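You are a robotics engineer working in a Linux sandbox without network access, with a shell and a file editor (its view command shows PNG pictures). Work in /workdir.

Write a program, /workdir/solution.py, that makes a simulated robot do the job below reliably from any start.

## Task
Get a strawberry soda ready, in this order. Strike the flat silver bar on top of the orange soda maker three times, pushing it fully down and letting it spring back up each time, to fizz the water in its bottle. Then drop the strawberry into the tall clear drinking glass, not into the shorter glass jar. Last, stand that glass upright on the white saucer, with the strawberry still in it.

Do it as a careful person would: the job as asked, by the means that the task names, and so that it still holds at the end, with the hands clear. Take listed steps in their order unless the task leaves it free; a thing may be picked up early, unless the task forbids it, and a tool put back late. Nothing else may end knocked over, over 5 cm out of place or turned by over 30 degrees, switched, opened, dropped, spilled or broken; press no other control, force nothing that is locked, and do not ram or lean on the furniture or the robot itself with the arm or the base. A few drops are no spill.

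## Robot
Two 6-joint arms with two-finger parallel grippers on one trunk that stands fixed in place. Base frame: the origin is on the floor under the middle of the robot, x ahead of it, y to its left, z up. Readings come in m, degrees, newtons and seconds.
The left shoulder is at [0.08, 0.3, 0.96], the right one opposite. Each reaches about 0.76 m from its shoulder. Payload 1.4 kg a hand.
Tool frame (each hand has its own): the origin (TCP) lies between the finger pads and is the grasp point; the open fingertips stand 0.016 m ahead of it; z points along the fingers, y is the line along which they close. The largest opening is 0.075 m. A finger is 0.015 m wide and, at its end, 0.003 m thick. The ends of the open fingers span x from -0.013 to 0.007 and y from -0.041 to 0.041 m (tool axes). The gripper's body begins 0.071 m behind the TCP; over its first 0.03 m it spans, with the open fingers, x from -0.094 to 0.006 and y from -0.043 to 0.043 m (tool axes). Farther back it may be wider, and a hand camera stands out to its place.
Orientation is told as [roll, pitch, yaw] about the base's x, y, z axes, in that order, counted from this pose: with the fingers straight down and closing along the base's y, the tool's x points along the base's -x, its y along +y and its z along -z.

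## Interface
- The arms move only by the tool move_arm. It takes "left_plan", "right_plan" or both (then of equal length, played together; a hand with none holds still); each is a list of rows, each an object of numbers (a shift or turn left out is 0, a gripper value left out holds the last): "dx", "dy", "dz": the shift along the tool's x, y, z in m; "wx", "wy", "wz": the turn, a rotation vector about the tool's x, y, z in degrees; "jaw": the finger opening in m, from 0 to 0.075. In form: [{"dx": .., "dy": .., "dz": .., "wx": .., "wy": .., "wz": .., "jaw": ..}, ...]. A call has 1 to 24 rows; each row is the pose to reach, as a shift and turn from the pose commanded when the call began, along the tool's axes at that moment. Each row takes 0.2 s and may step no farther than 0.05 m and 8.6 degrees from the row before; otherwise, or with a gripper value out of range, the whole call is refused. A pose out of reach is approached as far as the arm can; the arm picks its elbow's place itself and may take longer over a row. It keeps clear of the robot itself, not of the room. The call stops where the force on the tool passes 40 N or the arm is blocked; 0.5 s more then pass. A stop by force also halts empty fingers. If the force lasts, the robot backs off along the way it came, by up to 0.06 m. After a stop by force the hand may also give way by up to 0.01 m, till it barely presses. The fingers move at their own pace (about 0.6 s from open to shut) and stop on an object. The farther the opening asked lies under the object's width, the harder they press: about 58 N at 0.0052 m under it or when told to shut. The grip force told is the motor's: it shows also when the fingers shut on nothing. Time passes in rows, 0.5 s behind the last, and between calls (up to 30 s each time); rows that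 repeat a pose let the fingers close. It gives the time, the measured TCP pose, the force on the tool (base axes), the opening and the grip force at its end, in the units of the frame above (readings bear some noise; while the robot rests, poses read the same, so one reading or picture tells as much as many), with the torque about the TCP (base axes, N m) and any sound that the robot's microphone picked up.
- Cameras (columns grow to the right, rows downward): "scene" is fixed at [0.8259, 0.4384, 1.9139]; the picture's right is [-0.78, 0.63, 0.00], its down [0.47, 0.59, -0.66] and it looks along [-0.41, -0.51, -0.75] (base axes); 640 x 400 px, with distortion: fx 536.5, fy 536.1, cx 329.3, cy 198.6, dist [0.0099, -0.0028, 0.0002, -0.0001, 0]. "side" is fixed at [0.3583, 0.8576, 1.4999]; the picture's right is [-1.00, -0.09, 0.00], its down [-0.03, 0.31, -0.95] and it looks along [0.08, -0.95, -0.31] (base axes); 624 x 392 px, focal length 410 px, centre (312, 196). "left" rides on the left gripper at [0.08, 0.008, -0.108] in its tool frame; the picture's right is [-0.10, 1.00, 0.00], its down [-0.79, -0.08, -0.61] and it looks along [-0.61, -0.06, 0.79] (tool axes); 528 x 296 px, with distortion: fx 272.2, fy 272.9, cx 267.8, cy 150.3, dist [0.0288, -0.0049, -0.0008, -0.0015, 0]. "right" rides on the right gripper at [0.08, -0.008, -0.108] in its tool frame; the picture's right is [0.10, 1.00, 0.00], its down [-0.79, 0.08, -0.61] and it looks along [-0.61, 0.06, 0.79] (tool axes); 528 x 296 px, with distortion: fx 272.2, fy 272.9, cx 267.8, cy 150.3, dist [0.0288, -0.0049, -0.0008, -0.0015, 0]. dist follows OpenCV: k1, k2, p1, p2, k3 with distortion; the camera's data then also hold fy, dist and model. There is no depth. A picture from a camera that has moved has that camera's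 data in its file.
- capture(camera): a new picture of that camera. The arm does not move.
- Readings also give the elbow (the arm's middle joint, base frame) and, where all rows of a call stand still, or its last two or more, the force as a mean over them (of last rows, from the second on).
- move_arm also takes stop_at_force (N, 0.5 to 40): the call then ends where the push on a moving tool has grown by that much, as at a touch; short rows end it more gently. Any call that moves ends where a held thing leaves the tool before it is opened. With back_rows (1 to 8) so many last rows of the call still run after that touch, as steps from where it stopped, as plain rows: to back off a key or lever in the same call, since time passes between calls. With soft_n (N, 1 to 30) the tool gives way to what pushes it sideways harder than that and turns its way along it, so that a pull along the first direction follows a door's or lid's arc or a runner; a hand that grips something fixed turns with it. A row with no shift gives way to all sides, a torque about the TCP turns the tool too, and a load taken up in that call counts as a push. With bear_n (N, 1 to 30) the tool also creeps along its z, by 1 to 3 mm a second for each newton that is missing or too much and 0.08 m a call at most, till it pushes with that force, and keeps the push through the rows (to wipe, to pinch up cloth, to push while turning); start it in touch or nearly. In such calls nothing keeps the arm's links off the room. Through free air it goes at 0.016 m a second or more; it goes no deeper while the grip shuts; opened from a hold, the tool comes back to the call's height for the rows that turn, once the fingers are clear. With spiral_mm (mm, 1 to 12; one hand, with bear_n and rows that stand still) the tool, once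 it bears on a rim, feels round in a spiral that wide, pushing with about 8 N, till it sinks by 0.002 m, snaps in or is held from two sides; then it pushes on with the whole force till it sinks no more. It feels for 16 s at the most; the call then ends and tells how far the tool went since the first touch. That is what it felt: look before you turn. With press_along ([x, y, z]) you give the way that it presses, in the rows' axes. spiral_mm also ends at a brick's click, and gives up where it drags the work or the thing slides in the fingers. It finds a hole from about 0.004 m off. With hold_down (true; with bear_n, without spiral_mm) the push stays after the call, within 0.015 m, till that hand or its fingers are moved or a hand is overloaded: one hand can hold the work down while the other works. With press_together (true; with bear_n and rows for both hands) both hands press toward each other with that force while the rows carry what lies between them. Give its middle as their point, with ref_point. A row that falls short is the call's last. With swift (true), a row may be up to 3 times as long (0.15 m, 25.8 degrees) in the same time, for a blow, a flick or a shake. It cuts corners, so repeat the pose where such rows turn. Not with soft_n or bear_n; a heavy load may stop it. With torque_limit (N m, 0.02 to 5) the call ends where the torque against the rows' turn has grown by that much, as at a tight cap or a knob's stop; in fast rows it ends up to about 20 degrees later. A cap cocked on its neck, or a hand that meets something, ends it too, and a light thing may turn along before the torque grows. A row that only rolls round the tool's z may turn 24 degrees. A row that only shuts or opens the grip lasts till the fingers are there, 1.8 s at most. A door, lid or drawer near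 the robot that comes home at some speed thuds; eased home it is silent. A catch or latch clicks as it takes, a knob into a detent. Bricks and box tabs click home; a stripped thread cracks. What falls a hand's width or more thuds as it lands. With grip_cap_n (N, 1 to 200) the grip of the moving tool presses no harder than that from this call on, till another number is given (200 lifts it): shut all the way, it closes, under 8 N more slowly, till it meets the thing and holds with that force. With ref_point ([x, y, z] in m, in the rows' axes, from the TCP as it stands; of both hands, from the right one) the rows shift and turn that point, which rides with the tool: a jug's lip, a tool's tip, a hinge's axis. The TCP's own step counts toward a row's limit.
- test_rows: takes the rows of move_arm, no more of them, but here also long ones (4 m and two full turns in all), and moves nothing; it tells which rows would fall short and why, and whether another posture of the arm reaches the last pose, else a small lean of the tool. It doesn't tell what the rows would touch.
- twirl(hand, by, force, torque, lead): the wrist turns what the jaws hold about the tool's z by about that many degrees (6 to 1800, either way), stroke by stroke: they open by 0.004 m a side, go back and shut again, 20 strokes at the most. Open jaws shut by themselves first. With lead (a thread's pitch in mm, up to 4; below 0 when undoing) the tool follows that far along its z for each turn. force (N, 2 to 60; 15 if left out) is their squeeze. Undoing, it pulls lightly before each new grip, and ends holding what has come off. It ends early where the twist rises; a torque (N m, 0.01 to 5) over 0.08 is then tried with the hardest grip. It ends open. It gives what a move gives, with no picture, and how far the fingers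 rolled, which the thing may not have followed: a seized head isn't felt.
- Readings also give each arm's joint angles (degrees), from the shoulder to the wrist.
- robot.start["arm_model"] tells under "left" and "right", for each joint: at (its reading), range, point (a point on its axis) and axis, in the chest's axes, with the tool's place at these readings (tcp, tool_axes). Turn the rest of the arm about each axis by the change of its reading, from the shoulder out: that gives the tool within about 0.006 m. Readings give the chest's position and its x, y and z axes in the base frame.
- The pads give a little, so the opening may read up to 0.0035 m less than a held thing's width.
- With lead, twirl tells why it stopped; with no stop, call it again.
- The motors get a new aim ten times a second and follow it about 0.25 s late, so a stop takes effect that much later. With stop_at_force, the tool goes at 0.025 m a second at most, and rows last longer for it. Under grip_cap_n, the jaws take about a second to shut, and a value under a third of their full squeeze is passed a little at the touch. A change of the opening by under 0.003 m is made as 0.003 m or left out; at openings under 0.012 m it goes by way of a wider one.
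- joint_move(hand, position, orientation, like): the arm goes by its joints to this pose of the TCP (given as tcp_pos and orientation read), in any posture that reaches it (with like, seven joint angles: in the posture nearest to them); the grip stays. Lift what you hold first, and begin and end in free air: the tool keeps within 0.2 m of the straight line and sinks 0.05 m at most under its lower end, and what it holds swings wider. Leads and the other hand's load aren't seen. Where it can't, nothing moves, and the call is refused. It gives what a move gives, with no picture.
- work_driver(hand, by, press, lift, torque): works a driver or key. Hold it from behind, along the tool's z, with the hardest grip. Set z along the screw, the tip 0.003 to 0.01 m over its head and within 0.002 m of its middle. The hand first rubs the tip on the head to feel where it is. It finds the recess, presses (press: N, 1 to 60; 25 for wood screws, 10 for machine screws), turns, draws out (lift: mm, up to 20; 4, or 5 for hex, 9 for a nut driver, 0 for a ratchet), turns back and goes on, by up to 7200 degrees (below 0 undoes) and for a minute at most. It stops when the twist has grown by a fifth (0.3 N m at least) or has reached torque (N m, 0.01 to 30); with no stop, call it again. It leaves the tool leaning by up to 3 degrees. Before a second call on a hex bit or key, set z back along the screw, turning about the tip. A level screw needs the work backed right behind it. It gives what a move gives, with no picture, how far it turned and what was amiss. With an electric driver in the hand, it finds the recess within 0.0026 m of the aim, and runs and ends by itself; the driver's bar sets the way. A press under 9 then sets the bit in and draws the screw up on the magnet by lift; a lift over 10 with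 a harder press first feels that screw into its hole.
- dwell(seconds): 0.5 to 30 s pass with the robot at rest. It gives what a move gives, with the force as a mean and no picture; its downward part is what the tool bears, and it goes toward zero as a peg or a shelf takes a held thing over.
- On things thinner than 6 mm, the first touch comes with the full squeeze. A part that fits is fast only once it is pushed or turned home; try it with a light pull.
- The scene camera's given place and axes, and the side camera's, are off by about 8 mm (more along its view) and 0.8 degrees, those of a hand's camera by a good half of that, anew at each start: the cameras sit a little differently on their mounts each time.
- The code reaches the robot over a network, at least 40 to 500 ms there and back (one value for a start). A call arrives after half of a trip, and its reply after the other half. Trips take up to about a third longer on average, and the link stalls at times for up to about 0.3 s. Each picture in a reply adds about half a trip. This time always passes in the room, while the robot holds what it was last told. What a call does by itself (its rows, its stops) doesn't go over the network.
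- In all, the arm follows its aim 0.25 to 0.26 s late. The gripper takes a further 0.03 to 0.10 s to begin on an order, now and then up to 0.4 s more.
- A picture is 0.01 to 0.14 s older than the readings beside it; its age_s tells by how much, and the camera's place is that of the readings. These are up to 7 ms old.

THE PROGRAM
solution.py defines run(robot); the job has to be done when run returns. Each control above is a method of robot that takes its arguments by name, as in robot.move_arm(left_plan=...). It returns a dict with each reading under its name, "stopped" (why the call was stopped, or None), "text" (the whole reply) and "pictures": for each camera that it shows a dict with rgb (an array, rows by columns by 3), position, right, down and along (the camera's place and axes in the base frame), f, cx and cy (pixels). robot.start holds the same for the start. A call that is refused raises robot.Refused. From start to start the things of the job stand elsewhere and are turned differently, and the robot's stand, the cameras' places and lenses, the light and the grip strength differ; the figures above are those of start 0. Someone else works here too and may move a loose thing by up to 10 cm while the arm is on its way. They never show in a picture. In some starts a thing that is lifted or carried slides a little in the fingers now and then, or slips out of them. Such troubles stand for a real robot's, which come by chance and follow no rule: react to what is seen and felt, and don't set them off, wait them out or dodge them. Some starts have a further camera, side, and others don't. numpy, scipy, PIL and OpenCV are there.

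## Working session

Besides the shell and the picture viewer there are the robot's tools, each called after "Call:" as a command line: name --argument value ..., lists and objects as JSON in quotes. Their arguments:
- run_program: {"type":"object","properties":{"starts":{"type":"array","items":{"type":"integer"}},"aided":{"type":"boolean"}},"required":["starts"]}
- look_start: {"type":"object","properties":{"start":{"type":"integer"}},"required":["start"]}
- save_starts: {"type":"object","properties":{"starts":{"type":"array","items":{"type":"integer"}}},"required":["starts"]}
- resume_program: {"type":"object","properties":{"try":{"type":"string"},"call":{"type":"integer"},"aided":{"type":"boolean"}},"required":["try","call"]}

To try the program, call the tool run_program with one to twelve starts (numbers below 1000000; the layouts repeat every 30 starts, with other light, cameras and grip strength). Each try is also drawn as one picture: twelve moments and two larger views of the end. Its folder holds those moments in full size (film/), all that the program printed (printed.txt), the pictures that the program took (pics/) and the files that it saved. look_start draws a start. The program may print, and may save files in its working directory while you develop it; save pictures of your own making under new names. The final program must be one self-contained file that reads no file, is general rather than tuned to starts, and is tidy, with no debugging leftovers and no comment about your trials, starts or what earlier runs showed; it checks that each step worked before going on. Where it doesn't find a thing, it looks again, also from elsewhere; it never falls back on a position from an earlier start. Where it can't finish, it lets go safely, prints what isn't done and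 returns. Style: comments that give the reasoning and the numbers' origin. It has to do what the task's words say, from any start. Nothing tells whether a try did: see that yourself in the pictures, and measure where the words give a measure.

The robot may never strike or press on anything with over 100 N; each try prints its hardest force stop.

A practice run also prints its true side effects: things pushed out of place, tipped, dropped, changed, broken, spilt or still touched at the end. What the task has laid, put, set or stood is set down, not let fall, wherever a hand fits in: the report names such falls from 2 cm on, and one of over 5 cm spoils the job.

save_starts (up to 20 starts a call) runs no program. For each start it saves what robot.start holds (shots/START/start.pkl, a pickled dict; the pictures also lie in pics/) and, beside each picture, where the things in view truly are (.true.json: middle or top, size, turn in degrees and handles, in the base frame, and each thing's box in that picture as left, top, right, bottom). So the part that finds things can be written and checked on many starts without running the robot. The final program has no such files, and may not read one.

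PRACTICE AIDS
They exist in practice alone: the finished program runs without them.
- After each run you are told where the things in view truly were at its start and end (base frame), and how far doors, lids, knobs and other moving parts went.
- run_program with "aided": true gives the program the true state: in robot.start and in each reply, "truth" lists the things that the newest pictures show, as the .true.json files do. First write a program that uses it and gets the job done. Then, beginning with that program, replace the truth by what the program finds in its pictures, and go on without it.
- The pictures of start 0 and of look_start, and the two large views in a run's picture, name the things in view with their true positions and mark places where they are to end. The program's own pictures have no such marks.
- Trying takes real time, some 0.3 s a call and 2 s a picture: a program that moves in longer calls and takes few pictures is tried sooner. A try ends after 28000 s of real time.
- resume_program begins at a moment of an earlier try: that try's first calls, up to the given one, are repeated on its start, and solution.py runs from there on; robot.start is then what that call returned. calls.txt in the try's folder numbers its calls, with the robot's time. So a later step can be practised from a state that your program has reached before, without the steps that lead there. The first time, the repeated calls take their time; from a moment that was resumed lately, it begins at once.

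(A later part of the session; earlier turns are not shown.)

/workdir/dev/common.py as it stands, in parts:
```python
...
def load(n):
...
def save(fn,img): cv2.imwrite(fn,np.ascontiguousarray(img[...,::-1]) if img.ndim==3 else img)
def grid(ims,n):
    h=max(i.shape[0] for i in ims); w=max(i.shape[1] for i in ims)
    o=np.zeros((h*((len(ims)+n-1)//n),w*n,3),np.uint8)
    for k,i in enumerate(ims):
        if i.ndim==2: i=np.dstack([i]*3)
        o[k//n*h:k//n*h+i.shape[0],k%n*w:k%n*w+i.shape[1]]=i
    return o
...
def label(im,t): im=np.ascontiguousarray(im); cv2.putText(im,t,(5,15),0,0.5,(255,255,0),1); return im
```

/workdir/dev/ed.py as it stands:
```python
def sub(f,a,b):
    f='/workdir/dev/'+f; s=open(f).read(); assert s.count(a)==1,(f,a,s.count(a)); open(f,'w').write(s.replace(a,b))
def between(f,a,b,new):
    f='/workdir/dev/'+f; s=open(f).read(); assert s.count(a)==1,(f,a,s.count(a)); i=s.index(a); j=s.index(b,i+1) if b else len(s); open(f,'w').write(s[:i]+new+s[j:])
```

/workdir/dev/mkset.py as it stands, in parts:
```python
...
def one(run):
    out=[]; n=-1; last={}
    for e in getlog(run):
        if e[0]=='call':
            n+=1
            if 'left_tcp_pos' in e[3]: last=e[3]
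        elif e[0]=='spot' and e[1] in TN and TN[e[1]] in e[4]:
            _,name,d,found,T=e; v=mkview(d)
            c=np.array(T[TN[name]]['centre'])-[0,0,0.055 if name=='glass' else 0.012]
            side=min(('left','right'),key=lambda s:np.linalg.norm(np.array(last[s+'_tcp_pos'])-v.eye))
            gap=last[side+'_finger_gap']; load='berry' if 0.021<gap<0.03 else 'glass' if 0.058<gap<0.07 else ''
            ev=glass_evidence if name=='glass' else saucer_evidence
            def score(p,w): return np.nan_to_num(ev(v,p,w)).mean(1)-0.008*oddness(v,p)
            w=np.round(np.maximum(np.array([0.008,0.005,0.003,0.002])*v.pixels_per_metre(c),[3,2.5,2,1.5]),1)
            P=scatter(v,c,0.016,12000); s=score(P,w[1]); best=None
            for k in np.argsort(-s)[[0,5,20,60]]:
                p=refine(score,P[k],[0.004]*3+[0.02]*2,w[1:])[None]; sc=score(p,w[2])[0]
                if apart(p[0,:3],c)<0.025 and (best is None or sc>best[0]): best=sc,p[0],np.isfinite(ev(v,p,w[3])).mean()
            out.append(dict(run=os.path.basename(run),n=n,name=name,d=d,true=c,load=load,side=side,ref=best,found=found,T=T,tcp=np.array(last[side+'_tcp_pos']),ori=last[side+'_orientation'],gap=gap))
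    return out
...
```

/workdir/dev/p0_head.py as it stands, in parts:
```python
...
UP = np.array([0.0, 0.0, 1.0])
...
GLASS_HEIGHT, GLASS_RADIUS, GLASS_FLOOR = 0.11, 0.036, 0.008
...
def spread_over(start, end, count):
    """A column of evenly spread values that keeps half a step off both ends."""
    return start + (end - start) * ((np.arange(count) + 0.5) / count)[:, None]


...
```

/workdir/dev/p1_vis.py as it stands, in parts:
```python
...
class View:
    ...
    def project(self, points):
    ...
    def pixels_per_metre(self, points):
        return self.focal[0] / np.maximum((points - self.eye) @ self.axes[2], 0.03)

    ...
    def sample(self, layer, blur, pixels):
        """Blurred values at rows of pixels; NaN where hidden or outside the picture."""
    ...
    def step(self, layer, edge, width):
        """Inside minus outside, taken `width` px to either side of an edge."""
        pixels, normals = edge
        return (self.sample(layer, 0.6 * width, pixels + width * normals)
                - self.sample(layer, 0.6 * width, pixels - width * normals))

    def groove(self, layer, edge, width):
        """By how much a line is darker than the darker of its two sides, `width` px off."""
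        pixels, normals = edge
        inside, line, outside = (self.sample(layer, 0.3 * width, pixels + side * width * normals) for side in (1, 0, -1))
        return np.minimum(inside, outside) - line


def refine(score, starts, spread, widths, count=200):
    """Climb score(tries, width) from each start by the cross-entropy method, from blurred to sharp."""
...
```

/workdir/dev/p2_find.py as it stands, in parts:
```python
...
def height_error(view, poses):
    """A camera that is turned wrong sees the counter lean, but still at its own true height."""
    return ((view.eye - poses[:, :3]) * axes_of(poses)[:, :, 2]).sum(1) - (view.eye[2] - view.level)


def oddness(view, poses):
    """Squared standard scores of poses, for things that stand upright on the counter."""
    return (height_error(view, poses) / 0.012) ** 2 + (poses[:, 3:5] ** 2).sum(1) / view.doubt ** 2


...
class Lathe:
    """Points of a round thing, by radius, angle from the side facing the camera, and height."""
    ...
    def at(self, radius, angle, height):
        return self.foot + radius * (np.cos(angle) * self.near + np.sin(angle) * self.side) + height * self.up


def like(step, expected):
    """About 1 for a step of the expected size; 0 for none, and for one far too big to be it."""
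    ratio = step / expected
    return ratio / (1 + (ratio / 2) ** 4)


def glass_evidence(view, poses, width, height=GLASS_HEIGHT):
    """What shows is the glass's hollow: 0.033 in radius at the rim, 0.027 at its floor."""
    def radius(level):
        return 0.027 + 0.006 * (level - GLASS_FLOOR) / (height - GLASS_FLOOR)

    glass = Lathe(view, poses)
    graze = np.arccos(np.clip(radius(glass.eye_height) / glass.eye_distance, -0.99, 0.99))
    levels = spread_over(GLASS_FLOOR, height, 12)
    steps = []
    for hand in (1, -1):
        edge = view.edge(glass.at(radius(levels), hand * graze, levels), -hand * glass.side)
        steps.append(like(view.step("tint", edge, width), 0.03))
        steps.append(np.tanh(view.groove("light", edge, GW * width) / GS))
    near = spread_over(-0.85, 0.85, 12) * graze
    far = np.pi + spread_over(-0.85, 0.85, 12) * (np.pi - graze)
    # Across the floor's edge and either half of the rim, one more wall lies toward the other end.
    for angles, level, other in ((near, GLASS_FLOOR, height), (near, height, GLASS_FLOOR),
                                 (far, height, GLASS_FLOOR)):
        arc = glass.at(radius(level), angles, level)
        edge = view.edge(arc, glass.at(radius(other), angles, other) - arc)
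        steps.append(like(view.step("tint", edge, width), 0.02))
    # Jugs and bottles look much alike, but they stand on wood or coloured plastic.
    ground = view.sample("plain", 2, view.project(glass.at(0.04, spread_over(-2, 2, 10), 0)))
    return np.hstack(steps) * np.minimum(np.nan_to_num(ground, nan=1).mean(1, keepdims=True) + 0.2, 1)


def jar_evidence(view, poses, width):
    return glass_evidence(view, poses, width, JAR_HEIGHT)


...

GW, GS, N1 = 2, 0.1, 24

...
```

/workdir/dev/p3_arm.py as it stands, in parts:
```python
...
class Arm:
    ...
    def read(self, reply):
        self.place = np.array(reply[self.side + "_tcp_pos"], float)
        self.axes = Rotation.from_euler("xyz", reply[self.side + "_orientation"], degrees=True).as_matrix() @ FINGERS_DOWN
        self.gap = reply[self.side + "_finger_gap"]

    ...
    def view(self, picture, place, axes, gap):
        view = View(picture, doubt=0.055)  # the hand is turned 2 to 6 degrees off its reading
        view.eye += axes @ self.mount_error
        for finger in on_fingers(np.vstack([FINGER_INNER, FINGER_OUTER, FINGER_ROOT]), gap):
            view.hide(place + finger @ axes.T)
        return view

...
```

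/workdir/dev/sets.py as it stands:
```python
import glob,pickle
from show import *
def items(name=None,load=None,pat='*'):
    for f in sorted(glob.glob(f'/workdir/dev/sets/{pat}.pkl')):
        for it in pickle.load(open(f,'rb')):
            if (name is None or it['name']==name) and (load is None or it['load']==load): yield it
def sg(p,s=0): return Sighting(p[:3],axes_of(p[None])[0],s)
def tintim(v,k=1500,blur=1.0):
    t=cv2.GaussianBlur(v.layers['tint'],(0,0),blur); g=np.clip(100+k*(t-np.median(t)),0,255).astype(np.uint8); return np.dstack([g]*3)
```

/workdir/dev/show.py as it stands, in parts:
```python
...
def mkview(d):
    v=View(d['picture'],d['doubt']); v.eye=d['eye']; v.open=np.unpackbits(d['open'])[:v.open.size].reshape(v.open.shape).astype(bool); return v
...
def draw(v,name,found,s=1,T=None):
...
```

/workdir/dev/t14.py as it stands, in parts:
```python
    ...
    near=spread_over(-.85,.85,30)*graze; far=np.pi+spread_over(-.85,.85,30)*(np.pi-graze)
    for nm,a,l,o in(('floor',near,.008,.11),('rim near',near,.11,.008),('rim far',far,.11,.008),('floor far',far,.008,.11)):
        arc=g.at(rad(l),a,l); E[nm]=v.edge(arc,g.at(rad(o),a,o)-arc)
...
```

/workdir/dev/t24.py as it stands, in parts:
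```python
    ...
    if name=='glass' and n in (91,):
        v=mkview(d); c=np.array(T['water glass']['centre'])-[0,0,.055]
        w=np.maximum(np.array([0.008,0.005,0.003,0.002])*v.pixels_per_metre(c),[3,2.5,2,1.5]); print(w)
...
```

View /workdir/dev/o.png

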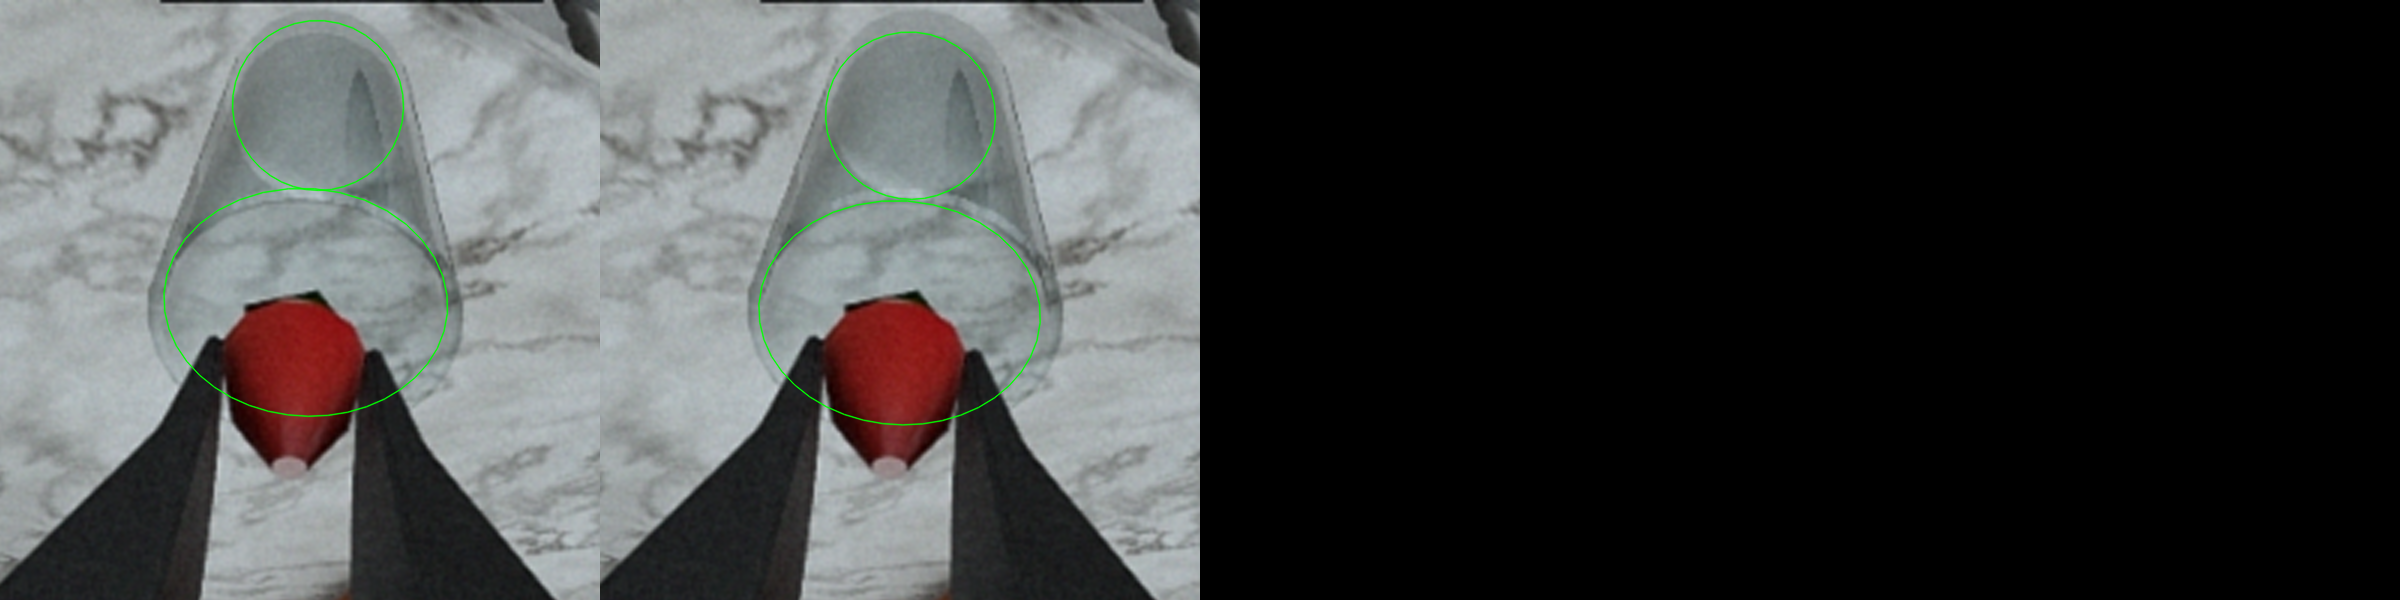

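```bash
cd /workdir/dev && export OMP_NUM_THREADS=1 OPENBLAS_NUM_THREADS=1 && sed -i 's/p=refine(score,P\[k\],\[0.004\]\*3+\[0.02\]\*2,w\[1:\])\[None\]/p=refine(score,[P[k]],[0.004]*3+[0.02]*2,w[1:])/' mkset.py && grep -n refine mkset.py && rm sets/* && time python3 mkset.py 008 010 011 012 | wc -l; cat ev.py
```

```text
22:                p=refine(score,[P[k]],[0.004]*3+[0.02]*2,w[1:]); sc=score(p,w[2])[0]
23
# evaluate the finder on the logged close looks
import sys,time,zlib
from sets import *
from multiprocessing import Pool
name=sys.argv[1]; pat=sys.argv[2] if len(sys.argv)>2 else '*'
OFF=eval(os.environ.get('OFF','0,0.012'))
for kv in os.environ.get('SET','').split():
    import mods; setattr(mods,kv.split('=')[0],eval(kv.split('=')[1]))
def one(it):
    if it['run']=='010_start4' and it['n']>150 or it['run']=='011_start12' and it['n']>245: return None
    v=mkview(it['d']); c=it['true']; g=np.random.default_rng(zlib.crc32((it['run']+str(it['n'])).encode()))
    px=v.project(c+[0,0,0.08 if name=='glass' else 0.02])
    if not(20<px[0]<508 and 10<px[1]<286): return None
    a=g.uniform(0,6.28); near=c+g.uniform(*OFF)*np.array([np.cos(a),np.sin(a),0]); near[2]=0.89
    t=time.process_time(); f=(find_glasses if name=='glass' else find_saucers)(v,near,0.14); t=time.process_time()-t
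    good=[s for s in f if apart(s.place,c)<0.022]; bad=[s for s in f if apart(s.place,c)>=0.03]
    out=unit(flat(c-v.eye))
    e=(good[0].place-c) if good else np.zeros(3)*np.nan
    return dict(run=it['run'],n=it['n'],load=it['load'],dist=np.linalg.norm(v.eye-c-[0,0,.055]),low=v.eye[2]<1.01,good=good[0].score if good else 0,share=good[0].share if good else 0,bad=bad[0].score if bad else 0,badshare=bad[0].share if bad else 0,top=bool(good) and f[0] is good[0],t=t,depth=e@out,lat=e@np.cross(UP,out),dz=e[2],found=f)
if __name__=='__main__':
    its=[it for it in items(name,pat=pat)]
    with Pool(2) as p: R=[r for r in p.map(one,its,chunksize=4) if r]
    pickle.dump([{**r,'found':[vars(s) for s in r['found']]} for r in R],open('ev.pkl','wb'))
    for lab,sel in (('high empty',lambda r:not r['load'] and not r['low']),('low empty',lambda r:not r['load'] and r['low']),('berry far',lambda r:r['load']=='berry' and r['share']>0.75),('berry near',lambda r:r['load']=='berry' and r['share']<=0.75),('glass',lambda r:r['load']=='glass')):
        S=[r for r in R if sel(r)]
        if not S: continue
        q=lambda k,ps=(0,10,50):np.nanpercentile([r[k] for r in S],ps).round(2)
        print(f'{lab:11} n={len(S)} top={sum(r["top"] for r in S)} good',q('good'),'bad',q('bad',(50,90,100)),'depth mm',(np.nanmean([r['depth'] for r in S])*1e3).round(1),(np.nanstd([r['depth'] for r in S])*1e3).round(1),'t',q('t',(50,)))
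    print('fails',[(r['run'][1:],r['n'],r['load'],round(float(r['good']),2),round(float(r['bad']),2)) for r in R if not r['top']][:25])
real	1m39.992s
user	3m8.145s
sys	0m5.313s
```

```bash
cd /workdir/dev && export OMP_NUM_THREADS=1 OPENBLAS_NUM_THREADS=1 && cat > t25.py <<'E'
from sets import *
its=[it for it in items('glass') if it['ref'] and it['ref'][0]>0.4 and it['load']!='glass']
print(len(its))
rad=np.arange(0.018,0.0461,0.0005); lev=np.arange(-0.004,0.116,0.002)
acc={k:[] for k in('light','tint','gl')}; D=[]
for it in its:
    v=mkview(it['d']); p=it['ref'][1]; L=Lathe(v,p[None]); c=it['true']
    D.append((np.linalg.norm(p[:3]+.055*UP-v.eye)-np.linalg.norm(c+.055*UP-v.eye),np.linalg.norm(c+.055*UP-v.eye),height_error(v,p[None])[0]))
    graze=np.arccos(np.clip((0.027+0.006*(L.eye_height-.008)/.102)/L.eye_distance,-.99,.99))
    for hand in(1,-1):
        P=np.stack([L.at(r,hand*graze,lev[:,None])[0] for r in rad],1); px=v.project(P)
        for k in('light','tint'):
            s=v.sample(k,0.3,px); acc[k].append(s-np.nanmean(s[:,-8:],1,keepdims=True))
D=np.array(D)
for lo,hi in((0,.15),(.15,.22),(.22,.3),(.3,.6)):
    m=(D[:,1]>lo)&(D[:,1]<=hi); print(lo,hi,m.sum(),'dist err mm',(D[m,0].mean()*1e3).round(1),(D[m,0].std()*1e3).round(1),'h',(D[m,2].mean()*1e3).round(1),(D[m,2].std()*1e3).round(1))
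ims=[]
for k,sc in(('light',500),('tint',3000)):
    m=np.nanmean(acc[k],0); ims.append(cv2.resize(np.clip(128+sc*np.nan_to_num(m),0,255).astype(np.uint8)[::-1],None,fx=8,fy=8,interpolation=cv2.INTER_NEAREST))
    for i in(8,20,32,44,54): print(k,round(lev[i],3),(m[i,8:44]*(100 if k=='light' else 1000)).round().astype(int).tolist())
print((rad[8:44]*1e3).tolist())
save('o.png',grid(ims,2))
E
python3 t25.py
```

```text
272
0 0.15 0 dist err mm nan nan h nan nan
0.15 0.22 74 dist err mm 5.7 4.4 h -1.8 6.9
0.22 0.3 182 dist err mm 7.8 5.1 h 5.5 4.1
0.3 0.6 16 dist err mm 6.0 4.9 h 3.2 3.7
light 0.012 [-15, -16, -16, -17, -18, -20, -23, -26, -29, -32, -32, -30, -26, -23, -22, -22, -21, -20, -16, -11, -6, -3, -2, -1, -1, -1, -1, -1, -1, 0, 0, 0, 0, 0, 0, 0]
light 0.036 [-16, -15, -15, -15, -16, -17, -19, -20, -23, -26, -29, -31, -33, -32, -28, -23, -20, -18, -17, -16, -14, -11, -7, -3, -1, 1, 1, 1, 0, 0, 0, 0, 0, -1, -1, -1]
light 0.06 [-13, -13, -13, -13, -13, -14, -14, -15, -16, -18, -20, -23, -26, -30, -34, -36, -36, -32, -26, -22, -20, -20, -19, -17, -12, -6, -1, 2, 2, 2, 2, 2, 2, 2, 2, 2]
light 0.084 [-7, -8, -8, -8, -8, -8, -8, -8, -9, -9, -10, -11, -13, -15, -18, -21, -25, -29, -31, -31, -27, -22, -19, -17, -16, -14, -11, -5, 0, 3, 5, 5, 4, 3, 2, 2]
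light 0.104 [-6, -6, -7, -7, -7, -6, -6, -6, -6, -6, -6, -7, -8, -9, -10, -10, -12, -13, -16, -21, -26, -29, -29, -24, -21, -20, -18, -16, -13, -8, -4, -1, 0, 1, 1, 1]
tint 0.012 [29, 30, 29, 29, 29, 28, 28, 26, 25, 23, 21, 18, 15, 13, 11, 9, 7, 5, 3, 2, 1, 0, 0, 0, 0, 0, 0, 0, -1, 0, -1, 0, 0, 0, 0, 0]
tint 0.036 [36, 36, 35, 35, 34, 34, 33, 32, 31, 29, 27, 25, 22, 19, 15, 13, 10, 9, 7, 5, 4, 3, 2, 1, 1, 0, 0, 0, 0, 0, 0, 0, 0, 0, 0, 0]
tint 0.06 [37, 37, 37, 36, 36, 35, 35, 35, 34, 33, 33, 32, 30, 28, 25, 22, 19, 15, 12, 10, 8, 7, 6, 4, 3, 2, 1, 0, -1, -1, -1, -1, -1, -1, -1, -1]
tint 0.084 [37, 37, 37, 36, 35, 35, 34, 34, 33, 33, 32, 32, 31, 31, 30, 28, 26, 23, 19, 15, 11, 8, 5, 4, 3, 2, 1, 0, 0, -1, -1, -2, -1, -1, -1, -1]
tint 0.104 [18, 19, 19, 20, 20, 19, 19, 19, 18, 18, 17, 16, 16, 17, 17, 16, 16, 16, 15, 14, 12, 10, 8, 6, 4, 2, 1, 1, 0, -1, -1, -1, -1, -1, -1, -1]
[22.000000000000004, 22.500000000000004, 23.000000000000004, 23.500000000000004, 24.000000000000004, 24.500000000000004, 25.000000000000004, 25.500000000000004, 26.000000000000007, 26.500000000000007, 27.000000000000007, 27.500000000000007, 28.000000000000007, 28.500000000000007, 29.000000000000007, 29.500000000000007, 30.00000000000001, 30.50000000000001, 31.00000000000001, 31.500000000000014, 32.000000000000014, 32.500000000000014, 33.000000000000014, 33.500000000000014, 34.000000000000014, 34.500000000000014, 35.000000000000014, 35.500000000000014, 36.00000000000002, 36.50000000000002, 37.00000000000002, 37.50000000000002, 38.00000000000002, 38.50000000000002, 39.00000000000002, 39.50000000000002]
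```

```bash
cd /workdir/dev && export OMP_NUM_THREADS=1 OPENBLAS_NUM_THREADS=1 && cp p2_find.py old/p2_find_c5.py && cat > t26.py <<'E'
# refit the references with trial geometry, and show mean profiles
from sets import *
from multiprocessing import Pool
import sys
RR,RF,FL=map(float,sys.argv[1:4])
def radius(level): return RF+(RR-RF)*(level-FL)/(0.11-FL)
def ev(view,poses,width,height=0.11):
    glass = Lathe(view, poses)
    graze = np.arccos(np.clip(radius(glass.eye_height) / glass.eye_distance, -0.99, 0.99))
    levels = spread_over(FL, height, 12); steps = []
    for hand in (1, -1):
        edge = view.edge(glass.at(radius(levels), hand * graze, levels), -hand * glass.side)
        steps.append(like(view.step("tint", edge, width), 0.03))
        steps.append(np.tanh(view.groove("light", edge, 2 * width) / 0.1))
        edge = view.edge(glass.at(radius(levels)+0.004, hand * graze, levels), -hand * glass.side)
        steps.append(np.tanh(-view.step("light", edge, width) / 0.15))
    near = spread_over(-0.85, 0.85, 12) * graze
    far = np.pi + spread_over(-0.85, 0.85, 12) * (np.pi - graze)
    for angles, level, other in ((near, FL, height), (near, height, FL), (far, height, FL)):
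        arc = glass.at(radius(level), angles, level)
        edge = view.edge(arc, glass.at(radius(other), angles, other) - arc)
        steps.append(like(view.step("tint", edge, width), 0.02))
    return np.hstack(steps)
rad=np.arange(0.018,0.0461,0.001); lev=np.array([0.012,0.036,0.06,0.084,0.104])
def one(it):
    v=mkview(it['d']); c=it['true']
    def score(p,w): return np.nan_to_num(ev(v,p,w)).mean(1)-0.004*oddness(v,p)
    w=np.maximum(np.array([0.003,0.002,0.0015])*v.pixels_per_metre(c),[2,1.5,1.2])
    p=refine(score,[it['ref'][1]],[.004]*3+[.015]*2,w,128)[0]; L=Lathe(v,p[None]); out={}
    graze=np.arccos(np.clip(radius(L.eye_height)/L.eye_distance,-.99,.99))
    def prof(key,angles,levels):
        px=v.project(np.stack([L.at(r,angles,levels)[0] for r in rad],1))
        for k in('light','tint'): s=v.sample(k,0.3,px); out.setdefault((k,key),[]).extend(s-np.nanmean(s[:,-4:],1,keepdims=True))
    for l in lev:
        for hand in(1,-1): prof(f'side{l}',hand*graze,np.array([[l-.004],[l],[l+.004]]))
    a=spread_over(-.6,.6,8)
    prof('foot near',a,0.0); prof('floor near',a,FL); prof('floor far',a+np.pi,FL); prof('rim near',a,0.11); prof('rim far',a+np.pi,0.11)
    return out,(np.linalg.norm(p[:3]+.055*UP-v.eye)-np.linalg.norm(c+.055*UP-v.eye),np.linalg.norm(c+.055*UP-v.eye),height_error(v,p[None])[0],score(p[None],w[2])[0],oddness(v,p[None])[0])
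if __name__=='__main__':
    its=[it for it in items('glass') if it['ref'] and it['ref'][0]>0.4 and it['load']!='glass' and it['T']['water glass']['centre'][2]<0.947][::2]
    with Pool(2) as p: R=p.map(one,its)
    D=np.array([r[1] for r in R]); print('score',D[:,3].mean().round(4),'odd',D[:,4].mean().round(2))
    for lo,hi in((0,.22),(.22,.6)):
        m=(D[:,1]>lo)&(D[:,1]<=hi); print(lo,hi,m.sum(),'dist err mm',(D[m,0].mean()*1e3).round(1),(D[m,0].std()*1e3).round(1),'h',(D[m,2].mean()*1e3).round(1),(D[m,2].std()*1e3).round(1))
    if len(sys.argv)>4:
      print(' '*17,''.join(f'{x:4.0f}' for x in rad*1e3))
      for key in sorted(R[0][0],key=lambda k:k[0]):
        m=np.nanmean([x for r in R for x in r[0][key]],0); print(f'{key[0]:5} {key[1]:11}',''.join(f'{x:4.0f}' for x in m*(100 if key[0]=='light' else 1000)))
E
python3 t26.py 0.032 0.026 0.008 x; for a in "0.033 0.027 0.008" "0.032 0.025 0.008" "0.032 0.026 0.012" "0.0315 0.0255 0.008"; do echo $a; python3 t26.py $a; done
```

```text
score 0.5458 odd 1.34
0 0.22 28 dist err mm 2.1 4.5 h -5.6 5.0
0.22 0.6 92 dist err mm 1.5 4.1 h 4.8 4.4
                    18  19  20  21  22  23  24  25  26  27  28  29  30  31  32  33  34  35  36  37  38  39  40  41  42  43  44  45  46
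light side0.012    -15 -15 -15 -16 -16 -18 -21 -27 -34 -28 -23 -23 -21  -9  -3  -2  -1  -1  -1  -0  -0  -0   0   0   0   0   0   0  -0
light side0.036    -15 -15 -15 -16 -16 -17 -19 -22 -28 -34 -33 -22 -19 -18  -9  -2  -0  -1  -1  -1  -1  -0  -0   0   0   0   0  -0  -0
light side0.06     -12 -12 -13 -13 -13 -14 -14 -16 -19 -25 -33 -38 -28 -21 -21 -14  -0   3   3   2   3   3   2   2   2   1  -1  -0   1
light side0.084     -9 -10  -9 -10 -11 -11 -11 -11 -11 -14 -18 -25 -33 -31 -20 -18 -15  -1   5   5   4   2   1   1   1   0  -0  -0   0
light side0.104    -13 -12 -11 -11 -10 -10  -9  -9  -8  -9 -11 -13 -17 -24 -28 -23 -21 -18  -5   1   1   1   1   1   1   0   0  -0  -0
light foot near    -17 -15 -15 -15 -14 -14 -13 -12 -12 -12 -11 -10  -9  -6  -4  -3  -2  -2  -1  -1  -0   0   0   1   1   1  -0  -0  -0
light floor near   -15 -14 -14 -13 -13 -12 -11 -11 -11 -11 -11 -11 -11 -10 -10  -9  -9  -7  -6  -4  -3  -2  -2  -1  -1  -1  -0   0   0
light floor far    -15 -15 -15 -15 -14 -14 -14 -14 -13 -13 -12 -12 -11 -10  -9  -7  -7  -6  -5  -4  -4  -3  -2  -1  -1  -0  -0   0   0
light rim near     -10 -10 -10  -8  -7  -6  -6  -5  -4  -3  -2  -1   0   1   2   3   4   3   2   2   1   1   0   0   1   1   0  -0  -1
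light rim far        9   8   8   8   8   8   8   8   9   9   9   9   8   7   7   6   5   5   4   4   3   3   2   2   1   1   0  -0  -1
tint  side0.012     30  31  31  31  30  30  29  27  23  17  12   8   4   2   0  -0  -0   0  -0  -0  -0  -0  -0   0  -0   0   0  -0  -0
tint  side0.036     37  37  37  36  36  35  34  32  28  24  17  12   8   5   2   1  -0  -0   0   0   0   0   0  -0   0   0   0   0  -0
tint  side0.06      39  39  38  38  37  37  36  35  34  32  28  22  14   9   6   3   1  -1  -1  -1  -1  -0  -1  -0  -0  -0   0   0   0
tint  side0.084     37  37  37  38  37  36  35  35  34  32  31  28  23  15   7   3   2   0  -1  -2  -1  -1  -0   0   0  -0   0   0  -0
tint  side0.104     20  21  21  20  20  20  20  19  18  18  19  19  19  16  11   6   2   1   0  -0  -1  -1  -0  -0   0  -0  -0   0   0
tint  foot near     17  16  14  12  10   9   8   8   7   7   7   6   4   2   1  -0  -1  -1  -1  -1  -1  -1  -0  -0   0   0  -0   0   0
tint  floor near    26  25  25  25  25  24  23  21  17  13  10   8   7   6   5   5   5   4   2   1   1   0   0   0   0   0   0   0  -0
tint  floor far    -10  -9  -8  -7  -6  -4  -3  -2  -0   1   2   1   1   1   1   1   1   1   1   0  -0  -0  -0  -0  -0  -0  -0   0   0
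tint  rim near      -4  -4  -5  -5  -5  -5  -6  -6  -6  -6  -6  -6  -5  -3  -2  -0   0   0   0   0   0   0   0   0   0   0   0   0  -1
tint  rim far        7   7   6   6   6   7   7   6   6   6   7   7   7   6   5   4   3   2   1   0   0  -0  -0  -0  -0  -0   0  -0   0
0.033 0.027 0.008
score 0.5303 odd 1.49
0 0.22 28 dist err mm 4.9 5.4 h -5.1 4.5
0.22 0.6 92 dist err mm 8.8 4.5 h 7.4 5.0
0.032 0.025 0.008
score 0.5439 odd 1.37
0 0.22 28 dist err mm -0.5 4.6 h -7.4 4.8
0.22 0.6 92 dist err mm -1.9 4.2 h 1.6 4.3
0.032 0.026 0.012
score 0.5291 odd 1.31
0 0.22 28 dist err mm -1.5 4.8 h -3.5 4.8
0.22 0.6 92 dist err mm 1.2 4.9 h 3.6 5.4
0.0315 0.0255 0.008
score 0.5452 odd 1.4
0 0.22 28 dist err mm 0.1 4.0 h -6.3 5.3
0.22 0.6 92 dist err mm -2.0 4.1 h 3.7 4.1
```

```bash
cd /workdir/dev && export OMP_NUM_THREADS=1 OPENBLAS_NUM_THREADS=1 && sed -i 's/apart(s.place,c)<0.022\]; bad=\[s for s in f if apart(s.place,c)>=0.03\]/apart(s.place,c)<0.036]; bad=[s for s in f if apart(s.place,c)>=0.04]/' ev.py && python3 - <<'E'
s=open('ev.py').read()
s=s.replace("depth=e@out,","depth=(np.linalg.norm(good[0].place-v.eye)-np.linalg.norm(c-v.eye)) if good else np.nan,")
s=s.replace("(np.nanstd([r['depth'] for r in S])*1e3).round(1),","(np.nanstd([r['depth'] for r in S])*1e3).round(1),'max',(np.nanmax([abs(r['depth']) for r in S])*1e3).round(),")
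open('ev.py','w').write(s)
E
time python3 ev.py glass
python3 - <<'E'
from ed import *
between('p2_find.py','def glass_evidence(','def jar_evidence','''def glass_evidence(view, poses, width, height=GLASS_HEIGHT):
    """Most of what shows is the glass's hollow: 0.032 in radius at the rim, 0.026 at its floor."""
    def radius(level):
        return 0.026 + 0.006 * (level - GLASS_FLOOR) / (height - GLASS_FLOOR)

    glass = Lathe(view, poses)
    graze = np.arccos(np.clip(radius(glass.eye_height) / glass.eye_distance, -0.99, 0.99))
    levels = spread_over(GLASS_FLOOR, height, 12)
    steps = []
    for hand in (1, -1):
        inner, outer = (view.edge(glass.at(radius(levels) + wall, hand * graze, levels), -hand * glass.side)
                        for wall in (0.0, 0.004))
        steps += [like(view.step("tint", inner, width), 0.03), np.tanh(view.groove("light", inner, GW * width) / GS)]
        if OW: steps.append(OW * np.tanh(-view.step("light", outer, width) / OS))
    near = spread_over(-0.85, 0.85, 12) * graze
    far = np.pi + spread_over(-0.85, 0.85, 12) * (np.pi - graze)
    # Across the floor's edge and either half of the rim, one more wall lies toward the other end.
    for angles, level, other in ((near, GLASS_FLOOR, height), (near, height, GLASS_FLOOR),
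                                 (far, height, GLASS_FLOOR)):
        arc = glass.at(radius(level), angles, level)
        edge = view.edge(arc, glass.at(radius(other), angles, other) - arc)
        steps.append(AW * like(view.step("tint", edge, width), 0.02))
    # Jugs and bottles look much alike, but they stand on wood or coloured plastic.
    ground = view.sample("plain", 2, view.project(glass.at(0.04, spread_over(-2, 2, 10), 0)))
    return np.hstack(steps) * np.minimum(np.nan_to_num(ground, nan=1).mean(1, keepdims=True) + 0.2, 1)


''')
sub('p2_find.py','GW, GS, N1 = 2, 0.1, 24','GW, GS, N1, OW, OS, AW = 2, 0.1, 24, 1, 0.15, 1')
E
SET="OW=0" python3 ev.py glass; python3 ev.py glass
```

```text
high empty  n=169 top=166 good [0.   0.43 0.6 ] bad [0.17 0.28 0.34] depth mm 6.6 5.3 max 27.0 t [0.56]
low empty   n=74 top=74 good [0.28 0.48 0.61] bad [0.32 0.42 0.54] depth mm 3.9 3.7 max 11.0 t [0.57]
berry far   n=22 top=22 good [0.27 0.4  0.55] bad [0.12 0.21 0.22] depth mm 12.4 3.5 max 19.0 t [0.55]
berry near  n=52 top=50 good [0.06 0.25 0.41] bad [0.16 0.24 0.28] depth mm 7.2 7.8 max 28.0 t [0.56]
fails [('11_start12', 84, 'berry', 0.12, 0.25), ('12_start19', 93, 'berry', 0.06, 0.19), ('12_start26', 134, '', 0.11, 0.23), ('12_start26', 136, '', 0.0, 0.26), ('12_start26', 138, '', 0.13, 0.28)]
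high empty  n=169 top=167 good [0.   0.43 0.6 ] bad [0.17 0.29 0.35] depth mm 0.3 5.2 max 24.0 t [0.65]
low empty   n=74 top=73 good [0.29 0.46 0.61] bad [0.33 0.41 0.53] depth mm 1.4 3.5 max 9.0 t [0.66]
berry far   n=22 top=22 good [0.27 0.4  0.55] bad [0.14 0.2  0.22] depth mm 6.2 3.2 max 12.0 t [0.65]
berry near  n=52 top=50 good [0.06 0.25 0.4 ] bad [0.16 0.24 0.31] depth mm 2.2 5.4 max 17.0 t [0.66]
fails [('11_start11', 209, '', 0.29, 0.42), ('11_start12', 84, 'berry', 0.09, 0.25), ('12_start19', 93, 'berry', 0.06, 0.2), ('12_start26', 136, '', 0.0, 0.25), ('12_start26', 138, '', 0.18, 0.32)]
high empty  n=169 top=168 good [0.   0.49 0.66] bad [0.22 0.32 0.4 ] depth mm 0.9 5.8 max 35.0 t [0.63]
low empty   n=74 top=74 good [0.34 0.49 0.64] bad [0.35 0.47 0.53] depth mm 1.4 4.2 max 15.0 t [0.63]
berry far   n=28 top=28 good [0.33 0.48 0.57] bad [0.2  0.27 0.27] depth mm 7.1 4.5 max 19.0 t [0.63]
berry near  n=46 top=45 good [0.04 0.24 0.44] bad [0.23 0.28 0.33] depth mm 2.6 5.1 max 18.0 t [0.64]
fails [('12_start19', 93, 'berry', 0.04, 0.28), ('12_start26', 136, '', 0.0, 0.26)]
real	1m31.981s
user	2m54.597s
sys	0m5.631s
```

```bash
cd /workdir/dev && export OMP_NUM_THREADS=1 OPENBLAS_NUM_THREADS=1 && cat > t27.py <<'E'
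from sets import *
R=pickle.load(open('ev.pkl','rb')); R=sorted(R,key=lambda r:r['good']-r['bad'])[:12]
I={(it['run'],it['n']):it for it in items('glass')}
ims=[]
for r in R:
    it=I[r['run'],r['n']]; v=mkview(it['d']); ims.append(label(draw(v,'glass',r['found']),f"{r['run']} {r['n']} g{r['good']:.2f} b{r['bad']:.2f} sh{r['share']:.2f} d{r['depth']*1e3:.0f}"))
save('o.png',grid(ims,3))
E
python3 t27.py
```

```text
(no output)
```

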